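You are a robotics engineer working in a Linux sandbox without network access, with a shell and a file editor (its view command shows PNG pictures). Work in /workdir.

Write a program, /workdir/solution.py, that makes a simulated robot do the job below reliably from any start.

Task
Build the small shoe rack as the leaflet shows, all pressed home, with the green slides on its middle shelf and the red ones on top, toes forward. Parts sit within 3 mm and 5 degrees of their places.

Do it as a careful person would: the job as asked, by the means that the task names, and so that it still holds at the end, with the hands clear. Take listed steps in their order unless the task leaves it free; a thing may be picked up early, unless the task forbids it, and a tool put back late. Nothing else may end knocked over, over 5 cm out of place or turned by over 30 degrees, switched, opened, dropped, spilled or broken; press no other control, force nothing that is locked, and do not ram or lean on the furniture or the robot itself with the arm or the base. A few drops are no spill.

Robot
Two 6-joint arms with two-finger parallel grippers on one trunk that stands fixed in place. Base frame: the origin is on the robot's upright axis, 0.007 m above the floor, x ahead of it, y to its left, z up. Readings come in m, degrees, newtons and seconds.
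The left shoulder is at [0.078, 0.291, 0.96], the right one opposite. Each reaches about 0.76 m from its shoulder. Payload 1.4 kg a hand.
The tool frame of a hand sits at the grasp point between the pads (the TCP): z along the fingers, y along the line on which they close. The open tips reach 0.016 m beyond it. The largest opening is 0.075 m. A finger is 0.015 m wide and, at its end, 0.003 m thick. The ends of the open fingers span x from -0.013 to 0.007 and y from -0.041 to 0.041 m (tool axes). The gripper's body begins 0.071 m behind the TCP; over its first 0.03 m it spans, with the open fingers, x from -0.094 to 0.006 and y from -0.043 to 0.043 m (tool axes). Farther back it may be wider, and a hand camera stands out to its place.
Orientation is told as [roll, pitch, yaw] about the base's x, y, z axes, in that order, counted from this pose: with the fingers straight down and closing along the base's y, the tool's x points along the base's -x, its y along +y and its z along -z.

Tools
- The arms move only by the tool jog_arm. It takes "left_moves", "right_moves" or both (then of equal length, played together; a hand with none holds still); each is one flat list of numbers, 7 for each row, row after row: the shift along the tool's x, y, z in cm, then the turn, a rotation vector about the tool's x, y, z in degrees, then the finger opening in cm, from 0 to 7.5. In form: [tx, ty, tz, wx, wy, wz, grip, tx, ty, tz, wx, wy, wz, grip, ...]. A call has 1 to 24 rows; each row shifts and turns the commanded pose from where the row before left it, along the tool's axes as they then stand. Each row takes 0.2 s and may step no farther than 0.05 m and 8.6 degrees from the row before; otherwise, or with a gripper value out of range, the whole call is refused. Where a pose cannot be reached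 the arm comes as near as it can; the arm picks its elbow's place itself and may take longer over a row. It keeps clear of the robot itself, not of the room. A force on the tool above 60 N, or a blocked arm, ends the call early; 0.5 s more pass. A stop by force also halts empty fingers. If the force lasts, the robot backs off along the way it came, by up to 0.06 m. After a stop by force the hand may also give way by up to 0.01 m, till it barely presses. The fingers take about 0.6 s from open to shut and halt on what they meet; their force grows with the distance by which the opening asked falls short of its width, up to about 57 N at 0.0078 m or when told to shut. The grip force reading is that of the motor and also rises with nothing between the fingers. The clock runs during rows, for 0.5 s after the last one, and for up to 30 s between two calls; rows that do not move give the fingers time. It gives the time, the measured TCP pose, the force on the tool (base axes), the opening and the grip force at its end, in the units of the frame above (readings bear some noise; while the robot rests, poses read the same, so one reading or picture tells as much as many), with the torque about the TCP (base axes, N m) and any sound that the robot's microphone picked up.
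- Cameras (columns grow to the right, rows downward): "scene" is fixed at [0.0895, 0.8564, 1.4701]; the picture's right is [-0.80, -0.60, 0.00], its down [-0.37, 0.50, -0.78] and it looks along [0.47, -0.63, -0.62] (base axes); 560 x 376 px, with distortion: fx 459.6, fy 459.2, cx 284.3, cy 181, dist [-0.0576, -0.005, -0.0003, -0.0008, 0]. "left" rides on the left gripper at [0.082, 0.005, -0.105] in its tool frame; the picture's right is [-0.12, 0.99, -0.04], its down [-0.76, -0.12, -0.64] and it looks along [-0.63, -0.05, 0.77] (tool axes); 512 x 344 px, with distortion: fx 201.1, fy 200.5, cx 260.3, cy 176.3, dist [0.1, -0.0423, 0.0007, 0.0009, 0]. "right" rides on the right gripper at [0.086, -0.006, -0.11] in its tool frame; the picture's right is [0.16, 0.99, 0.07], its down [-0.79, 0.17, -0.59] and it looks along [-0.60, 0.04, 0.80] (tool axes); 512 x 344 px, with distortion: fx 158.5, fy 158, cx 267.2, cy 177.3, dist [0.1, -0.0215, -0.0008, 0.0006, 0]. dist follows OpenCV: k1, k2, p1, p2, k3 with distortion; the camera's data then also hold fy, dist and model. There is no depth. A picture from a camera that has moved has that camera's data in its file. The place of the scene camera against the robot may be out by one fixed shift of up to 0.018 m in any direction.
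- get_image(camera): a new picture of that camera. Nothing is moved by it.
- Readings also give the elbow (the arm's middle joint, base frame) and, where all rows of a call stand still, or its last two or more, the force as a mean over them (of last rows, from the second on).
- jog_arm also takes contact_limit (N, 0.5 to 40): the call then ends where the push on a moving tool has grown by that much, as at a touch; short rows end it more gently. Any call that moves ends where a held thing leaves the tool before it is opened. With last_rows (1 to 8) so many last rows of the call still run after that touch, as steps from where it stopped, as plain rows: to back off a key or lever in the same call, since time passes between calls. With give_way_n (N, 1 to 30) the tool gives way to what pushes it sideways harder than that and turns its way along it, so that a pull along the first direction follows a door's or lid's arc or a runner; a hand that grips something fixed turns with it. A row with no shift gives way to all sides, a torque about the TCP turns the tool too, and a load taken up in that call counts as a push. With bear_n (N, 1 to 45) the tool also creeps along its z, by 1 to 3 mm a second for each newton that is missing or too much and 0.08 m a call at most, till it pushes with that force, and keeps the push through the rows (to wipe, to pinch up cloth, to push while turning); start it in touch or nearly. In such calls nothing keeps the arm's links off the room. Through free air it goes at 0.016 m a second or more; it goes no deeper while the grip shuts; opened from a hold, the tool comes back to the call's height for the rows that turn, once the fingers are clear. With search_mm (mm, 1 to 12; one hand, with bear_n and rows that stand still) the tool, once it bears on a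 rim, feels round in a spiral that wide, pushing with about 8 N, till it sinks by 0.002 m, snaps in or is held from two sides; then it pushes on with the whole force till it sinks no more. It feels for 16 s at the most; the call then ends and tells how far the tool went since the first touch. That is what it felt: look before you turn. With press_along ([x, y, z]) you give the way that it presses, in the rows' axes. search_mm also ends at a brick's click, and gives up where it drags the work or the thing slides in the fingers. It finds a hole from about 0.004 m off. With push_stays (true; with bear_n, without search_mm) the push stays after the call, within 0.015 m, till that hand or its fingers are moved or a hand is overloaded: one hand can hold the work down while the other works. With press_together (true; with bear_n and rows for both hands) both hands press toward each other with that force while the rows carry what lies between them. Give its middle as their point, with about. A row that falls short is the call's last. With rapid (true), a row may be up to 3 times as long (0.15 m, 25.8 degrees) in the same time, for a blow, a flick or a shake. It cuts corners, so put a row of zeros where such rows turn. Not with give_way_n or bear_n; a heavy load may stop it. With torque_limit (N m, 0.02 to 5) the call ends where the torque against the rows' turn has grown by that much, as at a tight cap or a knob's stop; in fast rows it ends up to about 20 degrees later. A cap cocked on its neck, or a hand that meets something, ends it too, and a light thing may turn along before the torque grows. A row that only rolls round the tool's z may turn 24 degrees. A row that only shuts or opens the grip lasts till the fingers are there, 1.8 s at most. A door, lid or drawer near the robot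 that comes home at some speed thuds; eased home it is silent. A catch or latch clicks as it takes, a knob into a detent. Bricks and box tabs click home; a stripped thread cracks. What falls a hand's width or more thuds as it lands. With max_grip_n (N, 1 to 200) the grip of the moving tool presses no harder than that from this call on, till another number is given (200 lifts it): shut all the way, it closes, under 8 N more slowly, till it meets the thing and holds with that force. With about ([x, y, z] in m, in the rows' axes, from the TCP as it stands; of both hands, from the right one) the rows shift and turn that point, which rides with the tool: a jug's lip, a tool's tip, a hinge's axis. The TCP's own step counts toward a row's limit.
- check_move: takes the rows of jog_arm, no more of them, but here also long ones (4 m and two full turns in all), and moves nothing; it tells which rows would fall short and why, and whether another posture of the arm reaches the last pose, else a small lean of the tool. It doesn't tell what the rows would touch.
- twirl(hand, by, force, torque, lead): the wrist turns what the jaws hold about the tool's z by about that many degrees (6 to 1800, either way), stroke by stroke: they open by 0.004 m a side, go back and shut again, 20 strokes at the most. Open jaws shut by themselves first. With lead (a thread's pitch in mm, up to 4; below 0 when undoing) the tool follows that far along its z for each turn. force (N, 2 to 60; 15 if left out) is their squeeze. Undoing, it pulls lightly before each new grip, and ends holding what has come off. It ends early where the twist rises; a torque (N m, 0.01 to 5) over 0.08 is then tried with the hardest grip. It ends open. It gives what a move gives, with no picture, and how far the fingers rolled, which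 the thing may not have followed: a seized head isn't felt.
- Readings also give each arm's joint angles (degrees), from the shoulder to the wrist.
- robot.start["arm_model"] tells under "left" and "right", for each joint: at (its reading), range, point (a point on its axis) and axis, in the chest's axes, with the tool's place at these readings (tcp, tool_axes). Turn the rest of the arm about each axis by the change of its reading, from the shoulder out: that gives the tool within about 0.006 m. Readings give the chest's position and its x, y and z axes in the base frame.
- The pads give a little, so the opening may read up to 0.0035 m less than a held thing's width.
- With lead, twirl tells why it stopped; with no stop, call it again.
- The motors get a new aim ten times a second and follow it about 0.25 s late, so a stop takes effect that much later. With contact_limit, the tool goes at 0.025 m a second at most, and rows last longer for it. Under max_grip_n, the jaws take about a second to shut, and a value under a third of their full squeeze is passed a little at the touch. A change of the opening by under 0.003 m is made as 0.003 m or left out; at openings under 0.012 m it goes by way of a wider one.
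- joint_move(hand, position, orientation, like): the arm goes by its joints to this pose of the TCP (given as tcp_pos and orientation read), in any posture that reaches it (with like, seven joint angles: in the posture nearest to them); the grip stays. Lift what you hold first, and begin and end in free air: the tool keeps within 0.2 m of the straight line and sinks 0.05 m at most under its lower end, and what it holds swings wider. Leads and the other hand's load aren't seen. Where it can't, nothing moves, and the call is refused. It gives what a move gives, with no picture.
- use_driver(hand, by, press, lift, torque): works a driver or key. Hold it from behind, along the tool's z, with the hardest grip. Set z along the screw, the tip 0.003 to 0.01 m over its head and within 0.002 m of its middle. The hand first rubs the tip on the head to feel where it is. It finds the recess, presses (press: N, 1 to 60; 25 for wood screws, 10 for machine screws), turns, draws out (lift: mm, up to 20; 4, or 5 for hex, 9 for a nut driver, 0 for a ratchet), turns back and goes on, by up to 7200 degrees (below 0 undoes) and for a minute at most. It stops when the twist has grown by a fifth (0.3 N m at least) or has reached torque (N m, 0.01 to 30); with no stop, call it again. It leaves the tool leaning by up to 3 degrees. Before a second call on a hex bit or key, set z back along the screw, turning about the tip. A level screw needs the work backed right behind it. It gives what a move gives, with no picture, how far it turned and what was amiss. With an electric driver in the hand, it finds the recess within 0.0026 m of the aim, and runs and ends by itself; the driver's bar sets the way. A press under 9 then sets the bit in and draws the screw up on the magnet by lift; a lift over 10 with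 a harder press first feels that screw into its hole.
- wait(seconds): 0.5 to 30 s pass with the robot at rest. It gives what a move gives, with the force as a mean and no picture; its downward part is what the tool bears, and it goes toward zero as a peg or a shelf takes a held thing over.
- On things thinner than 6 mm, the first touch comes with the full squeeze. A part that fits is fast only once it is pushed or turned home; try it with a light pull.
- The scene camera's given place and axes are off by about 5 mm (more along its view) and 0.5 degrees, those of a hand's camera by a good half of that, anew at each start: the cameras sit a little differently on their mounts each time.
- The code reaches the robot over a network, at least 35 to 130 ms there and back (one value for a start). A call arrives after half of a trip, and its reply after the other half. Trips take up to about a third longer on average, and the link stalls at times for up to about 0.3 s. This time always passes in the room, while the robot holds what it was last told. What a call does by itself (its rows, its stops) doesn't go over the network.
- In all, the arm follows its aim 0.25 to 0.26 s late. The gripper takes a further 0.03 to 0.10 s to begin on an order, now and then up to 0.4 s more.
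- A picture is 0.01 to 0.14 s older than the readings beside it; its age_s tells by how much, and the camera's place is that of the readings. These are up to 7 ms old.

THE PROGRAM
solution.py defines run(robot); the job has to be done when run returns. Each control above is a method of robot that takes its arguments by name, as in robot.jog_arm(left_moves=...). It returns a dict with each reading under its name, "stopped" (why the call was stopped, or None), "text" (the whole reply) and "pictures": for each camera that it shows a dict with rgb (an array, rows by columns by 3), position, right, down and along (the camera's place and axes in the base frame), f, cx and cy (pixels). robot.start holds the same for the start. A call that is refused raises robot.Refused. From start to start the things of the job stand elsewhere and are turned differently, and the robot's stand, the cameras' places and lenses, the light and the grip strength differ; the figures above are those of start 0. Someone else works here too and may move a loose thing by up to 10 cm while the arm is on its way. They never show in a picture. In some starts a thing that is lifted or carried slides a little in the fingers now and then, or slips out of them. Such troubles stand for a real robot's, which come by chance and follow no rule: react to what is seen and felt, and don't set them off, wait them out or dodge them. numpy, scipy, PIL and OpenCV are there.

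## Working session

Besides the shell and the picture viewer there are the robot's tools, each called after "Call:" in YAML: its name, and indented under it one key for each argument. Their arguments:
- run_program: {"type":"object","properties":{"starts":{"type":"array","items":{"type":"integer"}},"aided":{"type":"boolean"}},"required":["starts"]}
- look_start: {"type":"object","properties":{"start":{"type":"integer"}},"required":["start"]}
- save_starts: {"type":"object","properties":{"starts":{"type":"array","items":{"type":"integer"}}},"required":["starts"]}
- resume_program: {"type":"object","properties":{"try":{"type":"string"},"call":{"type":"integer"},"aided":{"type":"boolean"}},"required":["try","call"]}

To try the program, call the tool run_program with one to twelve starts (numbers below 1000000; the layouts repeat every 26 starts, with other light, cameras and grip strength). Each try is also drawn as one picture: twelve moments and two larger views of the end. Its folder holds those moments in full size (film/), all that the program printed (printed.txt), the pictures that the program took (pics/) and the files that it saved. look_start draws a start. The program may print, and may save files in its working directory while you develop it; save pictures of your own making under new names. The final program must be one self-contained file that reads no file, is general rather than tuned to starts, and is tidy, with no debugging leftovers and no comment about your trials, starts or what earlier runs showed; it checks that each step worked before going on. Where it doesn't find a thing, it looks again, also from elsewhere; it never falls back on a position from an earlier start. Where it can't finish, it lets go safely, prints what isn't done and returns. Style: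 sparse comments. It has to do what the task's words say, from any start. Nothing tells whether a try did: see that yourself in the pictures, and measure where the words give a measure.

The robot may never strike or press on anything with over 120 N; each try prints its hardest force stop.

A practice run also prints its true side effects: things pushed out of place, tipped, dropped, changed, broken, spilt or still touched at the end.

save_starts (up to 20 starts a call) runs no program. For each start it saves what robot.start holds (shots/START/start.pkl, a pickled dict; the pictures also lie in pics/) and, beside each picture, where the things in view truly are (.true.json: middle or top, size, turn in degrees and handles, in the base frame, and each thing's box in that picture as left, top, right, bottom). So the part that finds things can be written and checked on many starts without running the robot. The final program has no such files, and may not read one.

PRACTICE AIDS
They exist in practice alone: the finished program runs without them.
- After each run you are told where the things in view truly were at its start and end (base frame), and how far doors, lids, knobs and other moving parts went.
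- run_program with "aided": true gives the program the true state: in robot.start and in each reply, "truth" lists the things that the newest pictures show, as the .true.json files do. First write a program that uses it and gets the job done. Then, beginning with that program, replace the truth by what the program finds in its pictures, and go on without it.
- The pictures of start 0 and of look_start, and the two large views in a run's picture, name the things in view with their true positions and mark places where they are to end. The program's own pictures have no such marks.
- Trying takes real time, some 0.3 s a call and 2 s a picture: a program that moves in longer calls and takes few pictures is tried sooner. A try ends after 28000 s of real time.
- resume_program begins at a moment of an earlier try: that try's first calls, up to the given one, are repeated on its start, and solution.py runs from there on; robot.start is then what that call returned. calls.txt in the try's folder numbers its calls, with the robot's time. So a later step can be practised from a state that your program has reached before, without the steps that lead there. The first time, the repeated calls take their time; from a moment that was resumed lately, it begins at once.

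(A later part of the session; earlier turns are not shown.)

```bash
cd /workdir && cat src/world.py
```

```text
# ---------------------------------------------------------------- where everything is

ROBOT_BOX = np.array([[-0.25, -0.42, 0.82], [0.142, 0.42, 0.885]])


def spread(mm, deg):
    """Standard deviations of a pose, from millimetres and degrees."""
    return np.r_[np.ones(3) * mm / 1000, np.radians(np.ones(3) * deg)]


class Thing:
    """Its parent is None (the room), a hand or another thing. T is None while its place is unknown."""

    def __init__(self, name, shape, colour=None):
        self.name, self.shape, self.colour = name, shape, colour
        self.parent, self.T, self.fit, self.done, self.squash = None, None, None, False, 1.0

    def placed(self):
        return self.T is not None and (not isinstance(self.parent, Thing) or self.parent.placed())

    def root(self):
        """The thing that this one moves with."""
        return self.parent.root() if isinstance(self.parent, Thing) and self.shape is not SLIDE else self


class World:
    """A Kalman filter over the things' poses and size, the work's height and the errors of arms and cameras."""

    PLAY = np.array([0.12, 0.1, 0.12, 0.25, 0.3, 0.4, 0.0003, 0.0003, 0.0003])

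    def __init__(self, start):
        self.rng = np.random.default_rng(0)
        self.x, self.P, self.at = np.zeros(0), np.zeros((0, 0)), {}
        self.shelves = [Thing("shelf", SHELF, "pale") for _ in range(3)]
        self.slides = [Thing(f"{c} slide", SLIDE, c) for c in ("green", "green", "red", "red")]
        self.tubes = [Thing("tube", TUBE) for _ in BLOCK_HOLES]
        self.block = Thing("tube block", BLOCK, "wood")
        self.things = self.shelves + [self.block] + self.slides + self.tubes
        self.add("size", [1.0], [0.05])
        self.add("floor", [0.75], [0.015])
        self.add("scene", 0, spread(11, 0.7))
        self.q, self.width, self.lens, self.mount = {}, {}, {}, {}
        for hand in SIDE:
            self.add((hand, "joints"), 0, [1.0, 1.0, 1.2, 2.2, 2.2, 3.0])
            self.add((hand, "sag"), [1.0, 1.0, 0.0], [1.0, 1.5, 4.0])
            self.add((hand, "base"), 0, [0.002] * 3)
            self.add((hand, "tool"), 0, spread(2, 1))
            self.add((hand, "mount"), 0, spread(2.5, 0.35))
            self.add((hand, "play"), 0, self.PLAY)
            self.lens[hand] = View(hand, start["pictures"][hand])
            self.mount[hand] = inv(read_pose(start, hand)) @ self.lens[hand].T
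        self.lens["scene"] = View("scene", start["pictures"]["scene"])
        for thing in self.things:
            self.add(thing, 0, np.zeros(6))
        for tube, hole in zip(self.tubes, BLOCK_HOLES):
            self.put(tube, self.block, shift(*hole), spread([0.6, 0.6, 0.4], 0.5))
        self.fences, self.ground = [(np.eye(4), ROBOT_BOX)], None
        self.read(start)

    # -- the filter

    def add(self, key, mean, sigma):
        self.at[key] = slice(len(self.x), len(self.x) + len(sigma))
        self.x, self.P = np.pad(self.x, (0, len(sigma))), np.pad(self.P, (0, len(sigma)))
        self.renew(key, sigma)
        self.x[self.at[key]] = mean

    def renew(self, key, sigma, kept=0.0):
        at, kept = self.at[key], kept * np.ones(len(sigma))
        self.x[at] *= kept
        self.P[at] *= kept[:, None]
        self.P[:, at] *= kept
        self.P[at, at] += np.diag(np.square(sigma) * (1 - kept ** 2))

    def get(self, key, X=None):
        return (self.x if X is None else X)[..., self.at[key]]

    def linear(self, value, x):
        values = value(x + 1e-6 * np.eye(len(x) + 1, len(x), -1))
        return values[0], (values[1:] - values[0]).T / 1e-6

    def doubt(self, value):
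        H = self.linear(value, self.x)[1]
        return H @ self.P @ H.T

    def fuse(self, value, info, pull=0.0):
        """Takes in a measurement of value(x), given as its information matrix and vector."""
        x = self.x
        for _ in range(2):
            seen, H = self.linear(value, x)
            PH = self.P @ H.T
            gain = PH @ inv(np.eye(len(H)) + info @ H @ PH)
            x = self.x + gain @ (pull - info @ (seen + H @ (self.x - x)))
        P = self.P - gain @ info @ PH.T
        self.x, self.P = x, (P + P.T) / 2

    def assume(self, residual, sigma):
        self.fuse(residual, np.diag(1 / np.square(sigma)))

    def read(self, reply):
        for hand in SIDE:
            q = inverse(hand, read_pose(reply, hand))[0]
            moved = np.abs(q - self.q.get(hand, q))
            backlash = (np.minimum(moved, 0.1) / self.PLAY[:6]) ** 2 / 2
            self.renew((hand, "play"), self.PLAY, np.exp(-np.r_[moved / 3 + backlash, [moved.max() / 20] * 3]))
            self.q[hand], self.width[hand] = q, reply[hand + "_width"]

    # -- poses, for the estimate or for a stack X of states

    @property
    def size(self):
        return self.get("size")[0]

    @property
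    def floor(self):
        return self.get("floor")[0]

    def hand(self, hand, X=None, q=None):
        q = self.q[hand] if q is None else q
        T, joints, axes = forward(hand, q)
        weight_at = (T[..., None, :3, 3] + 2 * joints[..., 4:5, :]) / 3
        levers = -np.cross(axes, weight_at - joints)[..., 1:4, 2]
        play = self.get((hand, "play"), X)
        q = q + self.get((hand, "joints"), X) + play[..., :6] + (self.get((hand, "sag"), X) * levers) @ np.eye(3, 6, 1)
        base = pose(np.eye(3), self.get((hand, "base"), X) + play[..., 6:])
        return base @ forward(hand, q)[0] @ twist(self.get((hand, "tool"), X))

    def joints_for(self, hand, goal):
        """Joint readings at which the hand truly has this pose, and the room that they leave."""
        q, room = inverse(hand, goal)
        for _ in range(2):
            q, room = inverse(hand, goal @ inv(self.hand(hand, q=q)) @ forward(hand, q)[0])
        return q, room

    def camera(self, camera, X=None):
        if camera == "scene":
            return self.lens[camera].T @ twist(self.get(camera, X))
        return self.hand(camera, X) @ self.on_hand(camera, X)

    def on_hand(self, hand, X=None):
        return self.mount[hand] @ twist(self.get((hand, "mount"), X))

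    def place(self, thing, X=None):
        if thing is None:
            return np.eye(4)
        if thing in SIDE:
            return self.hand(thing, X)
        return self.within(thing.parent, thing.T @ twist(self.get(thing, X)), X)

    def within(self, parent, T, X=None):
        """Pose in the room of a pose in a parent; in a thing it is given at the nominal size."""
        return self.place(parent, X) @ (scaled(T, self.get("size", X)) if isinstance(parent, Thing) else T)

    def relative(self, thing, parent, X=None):
        T = inv(self.place(parent, X)) @ self.place(thing, X)
        return scaled(T, 1 / self.get("size", X)) if isinstance(parent, Thing) else T

    def put(self, thing, parent, T, sigma):
        thing.parent, thing.T = parent, T
        self.renew(thing, sigma)

    def attach(self, thing, parent):
        T, at = self.relative(thing, parent), self.at[thing]
        F = np.eye(len(self.x))
        F[at] = self.linear(lambda X: untwist(inv(T) @ self.relative(thing, parent, X)), self.x)[1]
        self.x[at], self.P = 0, F @ self.P @ F.T
        thing.parent, thing.T = parent, T

    def loosen(self, thing, sigma, frame=None):
        """The thing may have moved by so much, in the axes of frame and about its origin."""
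        A = np.eye(4) if frame is None else inv(self.place(thing)) @ frame
        G = np.kron(np.eye(2), A[:3, :3])
        G[:3, 3:] = np.cross(A[:3, 3], A[:3, :3].T).T
        thing.T = thing.T @ twist(self.get(thing))
        self.x[self.at[thing]] = 0
        self.P[self.at[thing], self.at[thing]] += G * np.square(sigma) @ G.T

    def stir(self, thing, mm, deg):
        """The thing may have slid: any way in a hand, else along what it lies on."""
        if thing.parent in SIDE:
            self.loosen(thing, spread([mm, mm / 3, mm], [deg, 1.5 * deg, deg]), self.hand(thing.parent))
        else:
            self.loosen(thing, spread([mm, mm, mm / 10], [deg / 6, deg / 6, deg]), shift(*self.place(thing)[:3, 3]))

    def rest(self, thing, lying):
        """The thing lies on the work as in this pose: at first on the mat, later perhaps off it."""
        def residual(X):
            T = self.place(thing, X)
            return np.c_[T[:, 2, 3:] - self.get("floor", X) - lying[2, 3] * self.get("size", X), T[:, :2, :3] @ lying[2, :3]]
        self.assume(residual, (spread(0.4, 0.2) if self.ground is None else spread(2.5, 1.2))[2:5])

    def known(self):
        return [thing for thing in self.things if thing.placed()]

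    def snapshot(self, thing):
        return thing.parent, thing.T, self.x.copy(), self.P.copy()

    def restore(self, thing, snapshot):
        thing.parent, thing.T, self.x, self.P = *snapshot[:2], snapshot[2].copy(), snapshot[3].copy()

    def held(self, hand):
        return next((thing for thing in self.known() if thing.parent == hand), None)

    # -- what stands in the way

    def mark_out(self):
        """Notes where the work surely bears, and fences off what lies behind and beside the things."""
        self.ground = np.vstack([apply(self.place(thing), box_corners(*thing.shape.boxes[0])[::2] * self.size / 2)[:, :2]
                                 for thing in self.known() if thing.parent is None])
        frame = self.place(self.shelves[0]) @ self.facing(self.shelves[0])
        points = np.vstack([apply(inv(frame) @ self.place(thing), thing.shape.points * self.size) for thing in self.known()])
        right, back = points.max(0)[:2] + [0.12, 0.03]
        self.fences += [(frame, np.array([[-2, back, -1], [2, 2, 0.25]])), (frame, np.array([[right, -2, -1], [2, 2, 2]])),
                        (frame, np.array([[-2, back + 0.12, -1], [2, 2, 2]]))]

    def facing(self, shelf):
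        """The turn that makes a shelf's y point away from the robot."""
        return pose(rz(0 if self.place(shelf)[0, 1] > 0 else 180))

    def boxes(self, skip=()):
        pairs = self.fences + [(T, box * self.size) for thing in self.known() if thing not in skip
                               for T in [self.place(thing)] for box in thing.shape.boxes]
        return inv(np.array([T for T, _ in pairs])), np.array([box for _, box in pairs])

    def balls(self, hand, q=None, width=None):
        """Centres and radii of the balls of a hand and its arm."""
        q = self.q[hand] if q is None else q
        own = hand_balls(self.width[hand] if width is None else width, self.mount[hand][:3, 3])
        centres, radii = link_balls(*forward(hand, q)[1:])
        return np.concatenate([apply(self.hand(hand, q=q), own[:, :3]), centres], -2), np.r_[own[:, 3], radii]

    def screens(self, camera, skip=()):
        """The boxes and balls that can hide something from a camera."""
        frames, boxes = (a[len(self.fences):] for a in self.boxes(skip))
        balls = [self.balls(hand) for hand in SIDE if hand != camera]
        return (frames, boxes + [[-0.002, -0.002, 0], [0.002, 0.002, 0]],
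                np.vstack([c for c, _ in balls]), np.concatenate([r for _, r in balls]) + 0.007)

    def obstacles(self, hand, skip=()):
        return (*self.boxes(skip), self.floor), self.balls(OTHER[hand])

    # -- looking

    def view(self, camera, picture):
        view = View(camera, picture)
        if camera != "scene":
            self.mask_hand(view)
        return view

    def mask_hand(self, view):
        view.cover([apply(inv(self.on_hand(view.camera)), piece) for piece in hand_pieces(self.width[view.camera])])

    def take(self, fit, seen, prior):
        self.fuse(seen, inv(fit.spread) - inv(prior), np.linalg.solve(fit.spread, fit.shift))

    def see_fingers(self, view):
        hand, edges = view.camera, finger_edges(self.width[view.camera])
        T = inv(self.on_hand(hand))

        def seen(X):
            return untwist(inv(self.on_hand(hand, X) @ T))

        prior = self.doubt(seen)
        fit = Fit(view, -view.soft.max(2), T, prior, lambda _: edges, np.zeros(6))
        if fit.share > 0.6:
            self.take(fit, seen, prior)

    def match(self, view, thing):
        """The best fit of a thing near where it should be; None if too little of it can be seen."""
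        def in_camera(X=None):
            return scaled(inv(self.camera(view.camera, X)) @ self.place(thing, X), 1 / self.get("size", X))

        def visible_edges(at):
            shown, whole = [], 0
            for n, (part, A, screens) in enumerate(parts):
                edges = part.shape.edges(inv(at @ A)[:3, 3], squash)
                edges = np.c_[apply(A, edges[:, :3]), edges[:, 3:9] @ np.kron(np.eye(2), A[:3, :3].T), edges[:, 9], [n] * len(edges)]
                whole += len(edges)
                edges = edges[view.shows(apply(at, edges[:, :3]))[1]]
                shown.append(edges[~hidden(camera[:3, 3], apply(camera, apply(at, edges[:, :3]) * self.size), *screens)])
            edges = np.vstack(shown)
            edges = edges[(edge_frame(view, at, edges)[2] * edges[:, 6:9]).sum(1) * shape.inset > 0.55]
            return edges if len(edges) > min(0.3 * whole, 70 * len(parts) ** 0.6) else edges[:0]

        shape, T, camera = thing.shape, in_camera(), self.camera(view.camera)
        squash = thing.squash if thing.parent in SIDE else 1.0
        parts = [(part, self.relative(part, thing), self.screens(view.camera, [part]))
                 for part in self.things if part is thing or part.parent is thing is self.block]
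        edges = visible_edges(T)
        if not len(edges):
            return None
        image = view.tinted(None if shape is BLOCK else thing.colour)

        def seen(X):
            return untwist(inv(T) @ in_camera(X))

        prior = self.doubt(seen) + np.diag(spread(0.01, 0.005) ** 2)
        J = np.c_[edges[:, 6:9], np.cross(edges[:, :3], edges[:, 6:9])]
        blur = np.sqrt(((J @ prior) * J).sum(1).mean()) / shape.inset
        starts = likely_shifts(view, image, T, prior, blur, edges, shape.inset, self.rng)
        fits = [Fit(view, image, T, prior, visible_edges, start, thing.colour in VIVID) for start in starts]
        for fit in fits:
            for met in (fit.met[fit.edges[:, 10] == n] for n in range(len(parts)) if fit.count):
                fit.share = min(fit.share, 0.25 + (met.sum() + 8) / (len(met) + 8))
        fit = max(fits, key=lambda fit: fit.count * fit.share)
        fit.seen, fit.prior, fit.blur = seen, prior, blur
        return fit

    def locate(self, view, thing):
        """True if the thing was seen about where expected, False if not, None if that place can't be seen."""
        fit = self.match(view, thing)
        if fit is None:
            return None
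        if fit.share < (0.8 if fit.blur > 2 else 0.6) or fit.surprise > 6 or colour_share(view, thing, fit) < 0.5:
            return False
        self.take(fit, fit.seen, fit.prior)
        thing.fit = fit
        return True

    def see_foot(self, views, tube):
        """Moves a held tube along its axis to where its even colour ends in the pictures; tells whether that was far."""
        T, shifts, score = self.place(tube), np.arange(-0.03, 0.03, 0.001), 0
        way = UP * np.sign(TUBE_LENGTH / 2 - (inv(T) @ self.hand(tube.parent))[2, 3])
        for view in views:
            camera = self.camera(view.camera)
            edges = TUBE.edges(apply(inv(T), camera[:3, 3]) / self.size)
            P = apply(T, edges[np.argsort(edges[:, 6:9] @ way)[-5:], :3] * self.size + shifts[:, None, None] * way)
            uv, shown = view.shows(apply(inv(camera), P))
            shown = shown.all(1) & ~hidden(camera[:3, 3], P.mean(1), *self.screens(view.camera, [tube]))
            colour = sample(view.tinted(None), uv).mean(1)
            change = np.tanh(length(colour[4:] - colour[:-4]) / 50)
            before = np.r_[np.ones(5), np.maximum.accumulate(change)[:-5]]
            score = score + (change - 2 * np.maximum(before - 0.15, 0)) * (np.convolve(~shown, np.ones(11), "same") == 0)[2:-2]
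        slip = shifts[2 + np.argmax(score - 0.3 * np.tanh(np.abs(shifts[2:-2]) / 0.006))]
        if abs(slip) > 0.0025:
            tube.T = tube.T @ shift(*slip * way)
        return abs(slip) > 0.0025

    def candidates(self, view, thing, lying, count=4):
        """Poses, turned from `lying` about the upright, at which the thing's outline shows in a plan view."""
        edges = thing.shape.edges(apply(inv(lying), 9 * UP))
        top = apply(lying, edges[:, :3] * self.size)[:, 2].mean()
        cell, corner = 0.003, np.array([0.1, -0.75])
        ground = np.dstack([*(np.mgrid[:260, :510] * cell + corner[:, None, None]), np.full((260, 510), top)])
        uv, ok = view.shows(apply(inv(self.camera(view.camera)), ground))
        ok = np.float32(ok)
        plan = sample(view.tinted(thing.colour or "pale"), uv) * ok
        plan = np.tanh((plan - cv2.GaussianBlur(plan, (0, 0), 4) / (cv2.GaussianBlur(ok, (0, 0), 4) + 1e-6)) / 25) * ok
        yaws = np.arange(0, 360, 15) if thing.shape is SLIDE else np.arange(0, 180, 4)
        scores = []
        for yaw in yaws:
            R, stencil = (rz(yaw) @ lying[:3, :3])[:2], np.zeros((131, 131), np.float32)
            for way in (-1, 1):
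                at = np.int32(np.round((edges[:, :3] + way * thing.shape.inset * edges[:, 6:9]) @ R.T * self.size / cell))
                np.add.at(stencil, tuple(np.clip(at.T + 65, 0, 130)), -way / len(edges))
            scores.append(cv2.filter2D(plan, -1, stencil, borderType=cv2.BORDER_CONSTANT))
        best, turn, found = np.max(scores, 0), np.argmax(scores, 0), []
        for _ in range(count):
            i, j = np.unravel_index(best.argmax(), best.shape)
            found.append(pose(rz(yaws[turn[i, j]]), [*ground[i, j, :2], 0]) @ lying)
            cv2.circle(best, (int(j), int(i)), 14, -9, -1)
        return found

    def search(self, view, thing, ways):
        """Looks for a thing all over a picture. A way is how it may lie: its turn and height over the work."""
        before, best = self.snapshot(thing), None
        slide, was = thing.shape is SLIDE, yaw_of(self.place(thing)) if thing.placed() else 0
        for lying in ways:
            metric = shift(z=self.floor) @ scaled(lying, self.size)
            for T, turn in itertools.product(self.candidates(view, thing, metric), (0, 180)):
                if not slide and not -90 <= wrap(yaw_of(T) + turn - was) < 90:
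                    continue
                self.put(thing, None, pose(rz(turn) @ T[:3, :3], T[:3, 3]), spread([30 if thing is self.block else 9, 9, 9], 9 if slide else 3))
                self.rest(thing, lying)
                fit = None if self.overlaps(thing) else self.match(view, thing)
                if fit and fit.share > 0.8 and colour_share(view, thing, fit) > 0.7:
                    self.loosen(thing, spread([100, 100, 0], [0, 0, 45]), shift(*T[:3, 3]))
                    self.take(fit, fit.seen, fit.prior)
                    merit = fit.count * fit.share ** 4
                    if not self.overlaps(thing) and (best is None or merit > best[0]):
                        best, thing.fit = (merit, self.snapshot(thing)), fit
                self.restore(thing, before)
        if best:
            self.restore(thing, best[1])
        return bool(best)

    def overlaps(self, thing):
        core = apply(self.place(thing), (thing.shape.points + thing.shape.middle) / 2 * self.size)
        frames, boxes = self.boxes([other for other in self.things if thing in (other, other.parent, other.root())])
        inside = apply(frames, core)
        return ((inside > boxes[:, :1]) & (inside < boxes[:, 1:])).all(2).any(0).mean() > 0.15


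def colour_of(view, thing, fit):
    """Red over green and blue over green, as logarithms, just inside the edges."""
    uv = view.project(apply(fit.pose, fit.edges[:, :3] - thing.shape.inset * fit.edges[:, 6:9]))[0]
    logs = np.log(sample(view.soft, uv) + 5)
    return logs[:, ::2] - logs[:, 1:2]


def colour_share(view, thing, fit):
    red, blue = colour_of(view, thing, fit).T
    test = {"green": (red < -0.2) & (blue < -0.15), "red": red > 0.5, "wood": (red - blue > 0.1) | (fit.edges[:, 10] > 0)}
    return np.mean(test.get(thing.colour, True))


def hidden(eye, P, frames, boxes, centres, radii):
    """Whether boxes or balls lie between eye (one, or one for each point) and the points P."""
    eye = np.atleast_2d(eye)
    a = apply(frames, eye)
    step = apply(frames, P) - a + 1e-12
    t0, t1 = (boxes[:, :1] - a) / step, (boxes[:, 1:] - a) / step
    near, far = np.minimum(t0, t1).max(2), np.maximum(t0, t1).min(2)
    ray, to_ball = P - eye, centres[:, None] - eye
    t = np.clip((to_ball * ray).sum(2) / (ray * ray).sum(1), 0, 1)
    return ((near < far) & (near < 1) & (far > 0)).any(0) | (length(to_ball - t[..., None] * ray) < radii[:, None]).any(0)


def box_distance(P, box):
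    d = np.abs(P - box.mean(0)) - (box[1] - box[0]) / 2
    return length(np.maximum(d, 0)) + np.minimum(d.max(-1), 0)


def clearance(P, radii, frames, boxes, floor):
    """Least distance of each set of balls (P, radii) from boxes and from the work's top, up to about 0.05 m."""
    flat = np.float32(P.reshape(-1, 3))
    room = np.minimum(flat[:, 2] - floor, 0.1)
    for T, box in zip(np.float32(frames), np.float32(boxes)):
        local = T[:3, :3] @ flat.T + T[:3, 3:]
        near = np.flatnonzero(((local > box[0, :, None] - 0.1) & (local < box[1, :, None] + 0.1)).all(0))
        room[near] = np.minimum(room[near], box_distance(local[:, near].T, box))
    return (room.reshape(P.shape[:-1]) - radii).min(-1)


def ball_distance(P, radii, centres, other_radii):
    square = (P * P).sum(-1)[..., None] - 2 * P @ centres.T + (centres * centres).sum(1)
    return ((np.sqrt(np.abs(square)) - other_radii).min(-1) - radii).min(-1)
```

```bash
cd /workdir && cat src/eyes.py src/arms.py
```

```text
# ---------------------------------------------------------------- finding things

# Places to look round from (for the left hand, mirrored for the right): x, y, z, heading, tilt.
LOOKOUTS = [(0.36, 0.37, 1.05, -8, 24), (0.40, 0.17, 1.08, -28, 32), (0.33, 0.20, 1.03, 25, 12), (0.50, 0.30, 1.03, -60, 38),
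            (0.24, 0.42, 1.02, 0, 2), (0.54, 0.36, 1.05, 10, 36)]


def lookout(hand, n):
    x, y, z, heading, tilt = LOOKOUTS[n]
    return pose(tool_axes(SIDE[hand] * heading, tilt), (x, SIDE[hand] * y, z))


def lying(thing):
    """The ways in which a thing may lie on the work."""
    if thing.shape is TUBE:
        return [pose(ry(90), (-TUBE_LENGTH / 2, 0, TUBE_RADIUS))]
    return [shift(z=SHELF_HEIGHT if thing.shape is SHELF else 0.0)]


class Eyes:
    def __init__(self, robot, world, arms):
        self.robot, self.world, self.arms = robot, world, arms
        self.gauged = {"scene"}

    def view(self, camera):
        return self.world.view(camera, self.robot.get_image(camera=camera)["pictures"][camera])

    def tour(self):
        """Pictures of all cameras, with the free hands at one lookout after another."""
        world, arms = self.world, self.arms
        for n in range(len(LOOKOUTS)):
            for hand in SIDE:
                q = world.joints_for(hand, lookout(hand, n))[0]
                if not world.held(hand) and arms.room(hand, q, world.obstacles(hand), OPEN) > 0.04:
                    arms.opening[hand] = OPEN
                    with contextlib.suppress(Trouble):
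                        arms.travel(hand, lookout(hand, n))
            yield [self.view(camera) for camera in ("scene", *SIDE)]

    def survey(self):
        """Finds all things and, from the shelves' patterns, the errors of arms and cameras."""
        world = self.world
        colours = {camera: {} for camera in world.lens}

        def scan(view):
            for shelf in set(world.shelves) & self.scan(view):
                colours[view.camera][shelf] = np.median(colour_of(view, shelf, shelf.fit), 0)

        for hand in SIDE:
            world.see_fingers(world.lens[hand])
            world.mask_hand(world.lens[hand])
        scan(world.lens["scene"])
        for n, views in enumerate(self.tour()):
            for view in views:
                scan(view)
            compared = [seen for seen in colours.values() if len(seen) == 3]
            if n >= 2 and compared and len(world.known()) == len(world.things) and all(colours[hand] for hand in SIDE):
                break
        else:
            missing = {thing.name for thing in world.things if not thing.placed()}
            raise Trouble("not found: " + (", ".join(missing) or "a clear view of the shelves"))
        tone = {shelf: sum(seen[shelf] for seen in compared) for shelf in world.shelves}
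        blue = min(tone, key=lambda shelf: tone[shelf] @ [1, -1])
        world.shelves = [blue] + sorted(set(tone) - {blue}, key=lambda shelf: tone[shelf] @ [1, 0.5])
        for shelf, colour in zip(world.shelves, ("blue", "cream", "pink")):
            shelf.name, shelf.colour = colour + " shelf", colour
        world.mark_out()

    def review(self):
        """Looks round till every thing has been seen again, where it was or elsewhere."""
        world, seen = self.world, set()
        for thing in world.known():
            if thing.root() is thing:
                world.stir(thing, 3, 2)
        for views in self.tour():
            for view in views:
                seen |= self.scan(view, seen | {thing.root() for thing in seen})
            if all(thing in seen or thing.done or thing.parent in (*SIDE, world.block) for thing in world.things):
                return

    def scan(self, view, sure=()):
        """The things that a picture shows; those that aren't where they were are looked for all over it."""
        world, seen = self.world, set()
        fits = {shelf: shelf.placed() and world.match(view, shelf) for shelf in world.shelves}
        for shelf in sorted((s for s in fits if fits[s]), key=lambda s: -fits[s].count * fits[s].share ** 4):
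            if world.locate(view, shelf):
                seen.add(shelf)
                self.gauged.add(view.camera)
        if view.camera not in self.gauged and any(shelf.placed() for shelf in world.shelves):
            return seen
        for thing in world.things:
            if thing in seen or thing.shape is TUBE and (thing.done or thing.parent is world.block):
                continue
            found = world.locate(view, thing) if thing.placed() else False
            if found is False and thing.parent not in SIDE and not thing.done and thing not in sure:
                found = world.search(view, thing, lying(thing))
            if found:
                seen.add(thing)
        return seen

    def look(self, cameras, things, wary=False):
        """Takes new pictures and returns the things that they show. If wary, what is held is expected to have slipped."""
        world, seen, denied = self.world, set(), set()
        views = [self.view(camera) for camera in cameras]
        for thing in world.known():
            if thing.root() is thing:
                world.stir(thing, 0.3, 0.3 if thing.parent in SIDE else 0.15)
        anchors = [shelf for shelf in world.shelves if shelf.parent not in SIDE]
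        slipping = [thing for thing in things if wary and thing.parent in SIDE]
        for group in (anchors, [thing for thing in things if thing not in anchors + slipping]):
            for view, thing in itertools.product(views, group):
                found = world.locate(view, thing) if thing.placed() else None
                if found:
                    seen |= {thing, thing.root()}
                elif found is False:
                    denied.add((view, thing))
        for thing in things:
            doubted = thing in slipping or any((view, thing) in denied for view in views)
            if doubted and (thing.root() not in seen or thing.parent in SIDE or thing.shape is SLIDE):
                if self.follow(thing, sorted(views, key=lambda view: (view, thing) not in denied)):
                    seen |= {thing, thing.root()}
            if thing in slipping and thing in seen and thing.shape is TUBE and world.see_foot(views, thing):
                self.follow(thing, views)
        return seen

    def follow(self, thing, views):
        """Looks ever farther round a thing's place, and keeps the place on which the pictures agree best."""
        world, root, held = self.world, thing.root(), thing.parent in SIDE
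        before = world.snapshot(root)
        best = 0, before
        for n, (mm, deg) in enumerate([(2, 2.5), (6, 8), (10, 20)] if held else [(0, 0), (3, 2), (8, 8)]):
            world.stir(root, mm, deg)
            fits = [world.locate(view, thing) and thing.fit for view in views]
            merit = 0.85 ** n * sum(0.5 if fit is None else fit and fit.share ** 4 for fit in fits)
            if any(fits) and merit > best[0]:
                best = merit, world.snapshot(root)
            world.restore(root, before)
            if False not in fits and all(fit.share > 0.8 * held for fit in fits if fit):
                break
        world.restore(root, best[1])
        return best[0] > 0

    def confirm(self, cameras, things):
        missing = {thing.root() if thing.parent is self.world.block else thing for thing in things} - self.look(cameras, things, True)
        if missing:
            raise Trouble(f"the {missing.pop().name} isn't seen where it should be")

    def sight(self, camera, poses, things, focus):
        """Information on how two things stand to each other that a camera would get from each of the poses."""
        world, lens, doubt = self.world, self.world.lens[camera], 0
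        for thing in things:
            own = thing.shape.marks
            P = apply(world.place(thing), own * world.size)
            ray = P - poses[:, None, :3, 3]
            eyes = np.repeat(poses[:, :3, 3], len(P), 0)
            shown = lens.shows(apply(inv(poses), P))[1]
            shown &= ~hidden(eyes, eyes + ray.reshape(-1, 3), *world.screens(camera, [thing])).reshape(shown.shape)
            weight = shown * (lens.f[0] / np.maximum(length(ray), 0.15) / 0.2) ** 2 / len(P)
            if thing.shape is SHELF:
                weight *= np.clip(-3 * unit(ray)[..., 2] - 0.5, 0.02, 1) ** 2
            weight *= np.clip(5 * shown.mean(1, keepdims=True) - 1.5, 0, 1)
            across = np.eye(3) - unit(ray)[..., None] * unit(ray)[..., None, :]
            J = point_motion(P - focus)
            doubt = doubt + inv(np.einsum("pia,np,npij,pjb->nab", J, weight, across, J, optimize=True) + np.diag(spread(30, 3) ** -2))
        return inv(doubt)

    def vantage(self, hand, things, spots):
        """A pose from which this hand's camera best helps the others to see how two things meet at the spots."""
        world, focus, n = self.world, spots.mean(0), 4000
        heading, tilt, roll, far = world.rng.uniform([-150, 15, -70, 0.13], [150, 100, 70, 0.45], (n, 4)).T
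        axes = tool_axes(heading, tilt) @ rz(roll + 90)
        cameras = pose(axes @ rot(world.rng.normal([0.1, 0, 0], [0.25, 0.35, 0], (n, 3))), focus - far[:, None] * axes[..., 2])
        poses = cameras @ inv(world.on_hand(hand))
        q, room = world.joints_for(hand, poses)
        keep = np.flatnonzero(room > 8)
        keep = keep[self.arms.room(hand, q[keep], world.obstacles(hand), OPEN) > 0.035][:300]
        if not len(keep):
            return None
        info = self.sight(hand, cameras[keep], things, focus)
        for camera in world.lens:
            info += 0.3 * self.sight(camera, world.camera(camera)[None], things, focus)
        J = point_motion(spots - focus) * [[1], [1], [0.5]]
        error = np.sqrt(np.einsum("pia,nab,pib->n", J, inv(info), J) / len(spots))
        return poses[keep[np.argmin(error * (1 + length(q[keep] - world.q[hand]) / 600))]]


# ---------------------------------------------------------------- moving the arms

OPEN = 0.075


class Trouble(Exception):
    """A step didn't go as it should."""


class Arms:
    """Moves the soft, sticky arms so that the hands truly get where they should."""

    STICKING = np.array([0.1, 0.3, 0.15, 0.6, 0.45, 0.4])
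    SCATTER = np.array([0.1, 0.15, 0.25, 0.25, 0.2, 0.2])

    def __init__(self, robot, world):
        self.robot, self.world = robot, world
        self.aim = dict(world.q)
        self.opening = {hand: min(world.width[hand], OPEN) for hand in SIDE}
        self.droop = {hand: np.zeros(6) for hand in SIDE}
        self.force = {hand: np.zeros(3) for hand in SIDE}
        self.snaps, self.stopped = 0, None

    def send(self, paths, pressing=False, **options):
        """Runs the hands' aims through lists of joint angles, a row for each, and lets the arms come to rest."""
        longest = max(len(path) for path in paths.values()) + 2
        for first in range(0, longest, 24):
            moves, aims = {}, {}
            for hand, path in paths.items():
                q = np.asarray(path)[np.minimum(np.arange(first, min(first + 24, longest)), len(path) - 1)]
                T = forward(hand, np.vstack([self.aim[hand], q]))[0]
                steps = untwist(inv(T[:-1]) @ T[1:])
                rows = np.c_[100 * steps[:, :3], np.degrees(steps[:, 3:]), np.full(len(q), 100 * self.opening[hand])]
                moves[hand + "_moves"], aims[hand] = rows.ravel().tolist(), q[-1]
            try:
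                reply = self.robot.jog_arm(**moves, **options)
            except self.robot.Refused as refusal:
                raise Trouble(f"a move was refused: {refusal}")
            self.aim.update(aims)
            self.world.read(reply)
            self.force = {hand: np.array(reply[hand + "_contact_force"]) for hand in SIDE}
            self.snaps += sum(line.count("snap") for line in reply["text"].split("\n") if "heard" in line)
            self.stopped = reply["stopped"] or ("out of reach" if "out of reach" in reply["text"] else None)
            if self.stopped:
                self.aim.update({hand: self.world.q[hand] for hand in paths})
                if pressing:
                    return
                raise Trouble(f"a move ended early: {self.stopped}")

    def paced(self, hand, path, stride):
        """Rows along a path of joint angles, at most stride apart, easing in and out."""
        path = np.vstack([self.aim[hand], path])
        path = np.vstack([np.linspace(a, b, 2 + int(np.abs(b - a).max()))[1:] for a, b in zip(path, path[1:])])
        path = np.vstack([self.aim[hand], path])
        T = forward(hand, path)[0]
        far, turn = gap(T[:-1], T[1:])
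        run = np.r_[0, np.cumsum(np.maximum(far / stride, turn / min(8.2, 250 * stride)) + 1e-9)]
        n = int(np.ceil(run[-1] + (1 if run[-1] > 2 else 0)))
        pace = np.r_[0.5, np.ones(n - 2), 0.5] if n > 3 else np.ones(n)
        at = np.cumsum(pace) / pace.sum() * run[-1]
        return np.stack([np.interp(at, run, joint) for joint in path.T], 1)

    def lead(self, hand, change):
        """How far the aims must lie beyond the joints to move them by this change."""
        return self.droop[hand] + self.STICKING * np.clip(change / 0.1, -1, 1)

    def learn(self, hand, change):
        miss = self.aim[hand] - self.world.q[hand] - self.lead(hand, change)
        self.droop[hand] += np.clip(miss, -0.8, 0.8) * 0.5 * (np.abs(change) > 0.3)

    def grip(self, hand, opening, force=200):
        self.opening[hand] = opening
        self.send({hand: [self.aim[hand]]}, max_grip_n=force)

    def joints(self, hand, goal):
        q, room = self.world.joints_for(hand, goal)
        if np.min(room) < 0:
            raise Trouble("a pose is out of reach")
        return q

    def glide(self, hand, goal, stride=0.015):
        """A straight move."""
        here, q = self.world.hand(hand), self.world.q[hand]
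        path = self.joints(hand, blend(here, goal, np.linspace(0, 1, 2 + int(gap(here, goal)[0] / 0.01))[1:]))
        leads = self.lead(hand, np.diff(np.vstack([q, path]), axis=0))
        self.send({hand: self.paced(hand, np.vstack([q + leads[0], path + leads]), stride)})

    def approach(self, hand, goal, back, again=False):
        """Draws back and comes to the goal with each joint running one way, so that the last miss can be taken off."""
        q, off = self.joints(hand, np.array([goal, shift(*back) @ goal]))
        if again:
            aim, way, reached = self.approached
            aim = aim + (q - reached) - 0.4 * np.clip(q - reached, -self.SCATTER, self.SCATTER)
        else:
            way = np.where(q > off, 1, -1)
            aim = q + self.lead(hand, way)
        swing = np.maximum(2 * self.STICKING + 2 * self.SCATTER - np.abs(q - off), 0)
        self.send({hand: self.paced(hand, [self.world.q[hand] + off - q, aim + off - q - way * swing, aim + off - q, aim], 0.004)})
        self.approached = aim, way, self.world.q[hand]
        self.learn(hand, way)

    def sink(self, hand, depth):
        """Goes on straight down after an approach."""
        here = self.world.hand(hand)
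        change = self.joints(hand, shift(z=-depth) @ here) - self.world.q[hand]
        self.send({hand: self.paced(hand, [self.aim[hand] + change], 0.003)})

    def press(self, points, most):
        """Hands bear straight down on their points, harder and harder, till something snaps or an aim leads a joint by most."""
        rest = {hand: self.world.q[hand] for hand in points}
        trim = {hand: np.zeros(6) for hand in points}
        for force in (8, 16, 23, 29, 34, 39, 44):
            paths, spent = {}, []
            for hand, q in rest.items():
                lead = trim[hand] + force * 0.7 ** (len(points) - 1) * yielding(hand, q, points[hand])
                share = min(most / np.abs(lead).max(), 1)
                paths[hand] = self.paced(hand, [np.clip(q + share * lead, JOINT_LOW, JOINT_HIGH)], 0.012)
                spent.append(share < 1)
            if self.snaps:
                break
            self.send(paths, pressing=True)
            sunk = max((forward(hand, q)[0] - forward(hand, self.world.q[hand])[0])[2, 3] for hand, q in rest.items())
            if all(spent) or self.stopped or sunk > 0.014 + 0.0006 * force:
                break
            for hand, q in rest.items():
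                trim[hand][3:] += 0.7 * (q - self.world.q[hand])[3:]
        for pressing in (True, False):
            if pressing or self.stopped:
                self.send({hand: self.paced(hand, [q], 0.025) for hand, q in rest.items()}, pressing)

    def room(self, hand, q, obstacles, width=None):
        """Clearance of the arm and what it holds, at each of a stack of joint angles."""
        world, held = self.world, self.world.held(hand)
        centres, radii = world.balls(hand, q, width)
        load = apply(world.hand(hand, q=q), apply(world.relative(held, hand), held.shape.points * world.size) if held else FINGER_GAP)
        own = length(load[..., None, :] - centres[..., None, UPPER_ARM_BALLS, :]).min((-1, -2)) - 0.05
        centres, radii = np.concatenate([centres, load], -2), np.r_[radii, np.zeros(load.shape[-2])]
        return np.min([own, clearance(centres, radii, *obstacles[0]), ball_distance(centres, radii, *obstacles[1]) - 0.015], 0)

    def standoff(self, hand, T, least, way=None):
        """The nearest pose, at least so far off T, that has free air round it."""
        world = self.world
        poses = shift(*(np.arange(0, 0.17, 0.01)[:, None] * (way_off(T) if way is None else way)).T) @ T
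        q, room = world.joints_for(hand, poses)
        n = max(np.argmax(np.r_[room < 1, True]), 1)
        clear = self.room(hand, q[:n], world.obstacles(hand, [world.held(hand)]), max(self.opening[hand], world.width[hand]))
        return poses[np.argmax(np.minimum(clear, 0.02) + np.minimum(np.arange(n) - 100 * least, 0))]

    def back_off(self, hand, least, way=None):
        self.glide(hand, self.standoff(hand, self.world.hand(hand), least, way))

    def vias(self, hand, start, goal, scatter):
        """Postures strewn round the straight way, mostly above it."""
        rng, n = self.world.rng, int(400 * scatter)
        poses = forward(hand, start + rng.choice([0, 0, 0.3, 0.5, 0.7, 1, 1], (n, 1)) * (goal - start))[0]
        size = rng.uniform(0.1, scatter, (n, 1))
        poses[:, :3, 3] += size * rng.normal([-0.04, 0, 0.07], 0.06, (n, 3))
        outward = rz(bearing(hand, poses[:, :3, 3]))[..., 1] * rng.normal(-0.1, 0.2, (n, 1))
        poses[:, :3, :3] = rot(size * (outward + rng.normal(0, 0.3, (n, 1)) * UP)) @ poses[:, :3, :3]
        q, room = inverse(hand, poses)
        return q[room > 5]

    def route(self, hand, goal):
        """Corners of a path in joint angles that keeps clear of everything."""
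        world, start = self.world, self.world.q[hand]
        obstacles = world.obstacles(hand, [world.held(hand)])
        width = max(world.width[hand], self.opening[hand])
        A, B = forward(hand, np.array([start, goal]))[0]
        ends = self.room(hand, np.array([start, goal]), obstacles, width) - 0.003

        def shortfall(q):
            T = forward(hand, q)[0]
            needed = np.minimum(np.minimum(ends[0] + 0.25 * gap(T, A)[0], ends[1] + 0.25 * gap(T, B)[0]), 0.022)
            return needed - self.room(hand, q, obstacles, width)

        @functools.cache
        def blocked(a, b):
            return shortfall(np.linspace(a, b, 3 + int(np.abs(np.subtract(a, b)).max() / 2.5))).max()

        for scatter, allowed in ((1.6, 0), (4, 0), (4, 0.006), (1.6, 0.012), (4, 0.012)):
            vias = self.vias(hand, start, goal, scatter)
            nodes = np.vstack([start, goal, vias[shortfall(vias) < allowed][:int(60 * scatter)]])
            far = effort(nodes[:, None] - nodes) + 10 * (1 - np.eye(len(nodes)))
            nodes = [tuple(node) for node in nodes]
            for i, j in zip(*np.unravel_index(np.argsort(far[0][:, None] + far + far[1], None), far.shape)):
                if all(blocked(nodes[a], nodes[b]) <= allowed for a, b in ((0, i), (j, 1), (i, j))):
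                    return [nodes[k] for k in dict.fromkeys([0, i, j, 1])]
        raise Trouble("no clear way for the arm")

    def travel(self, hand, goal, check=None):
        """Goes by a clear way. With a check, it does so in legs and ends, telling False, where the check fails."""
        corners = np.array(self.route(hand, self.joints(hand, goal)))
        change = corners[-1] - corners[-2]
        corners[-1] += self.lead(hand, change)
        rows = self.paced(hand, corners[1:], 0.01)
        for leg in np.array_split(rows, 1 + len(rows) // 24 if check else 1):
            self.send({hand: self.paced(hand, leg, 0.035 if check else 0.045)})
            if check and not check():
                return False
        self.learn(hand, change)
        return True
```

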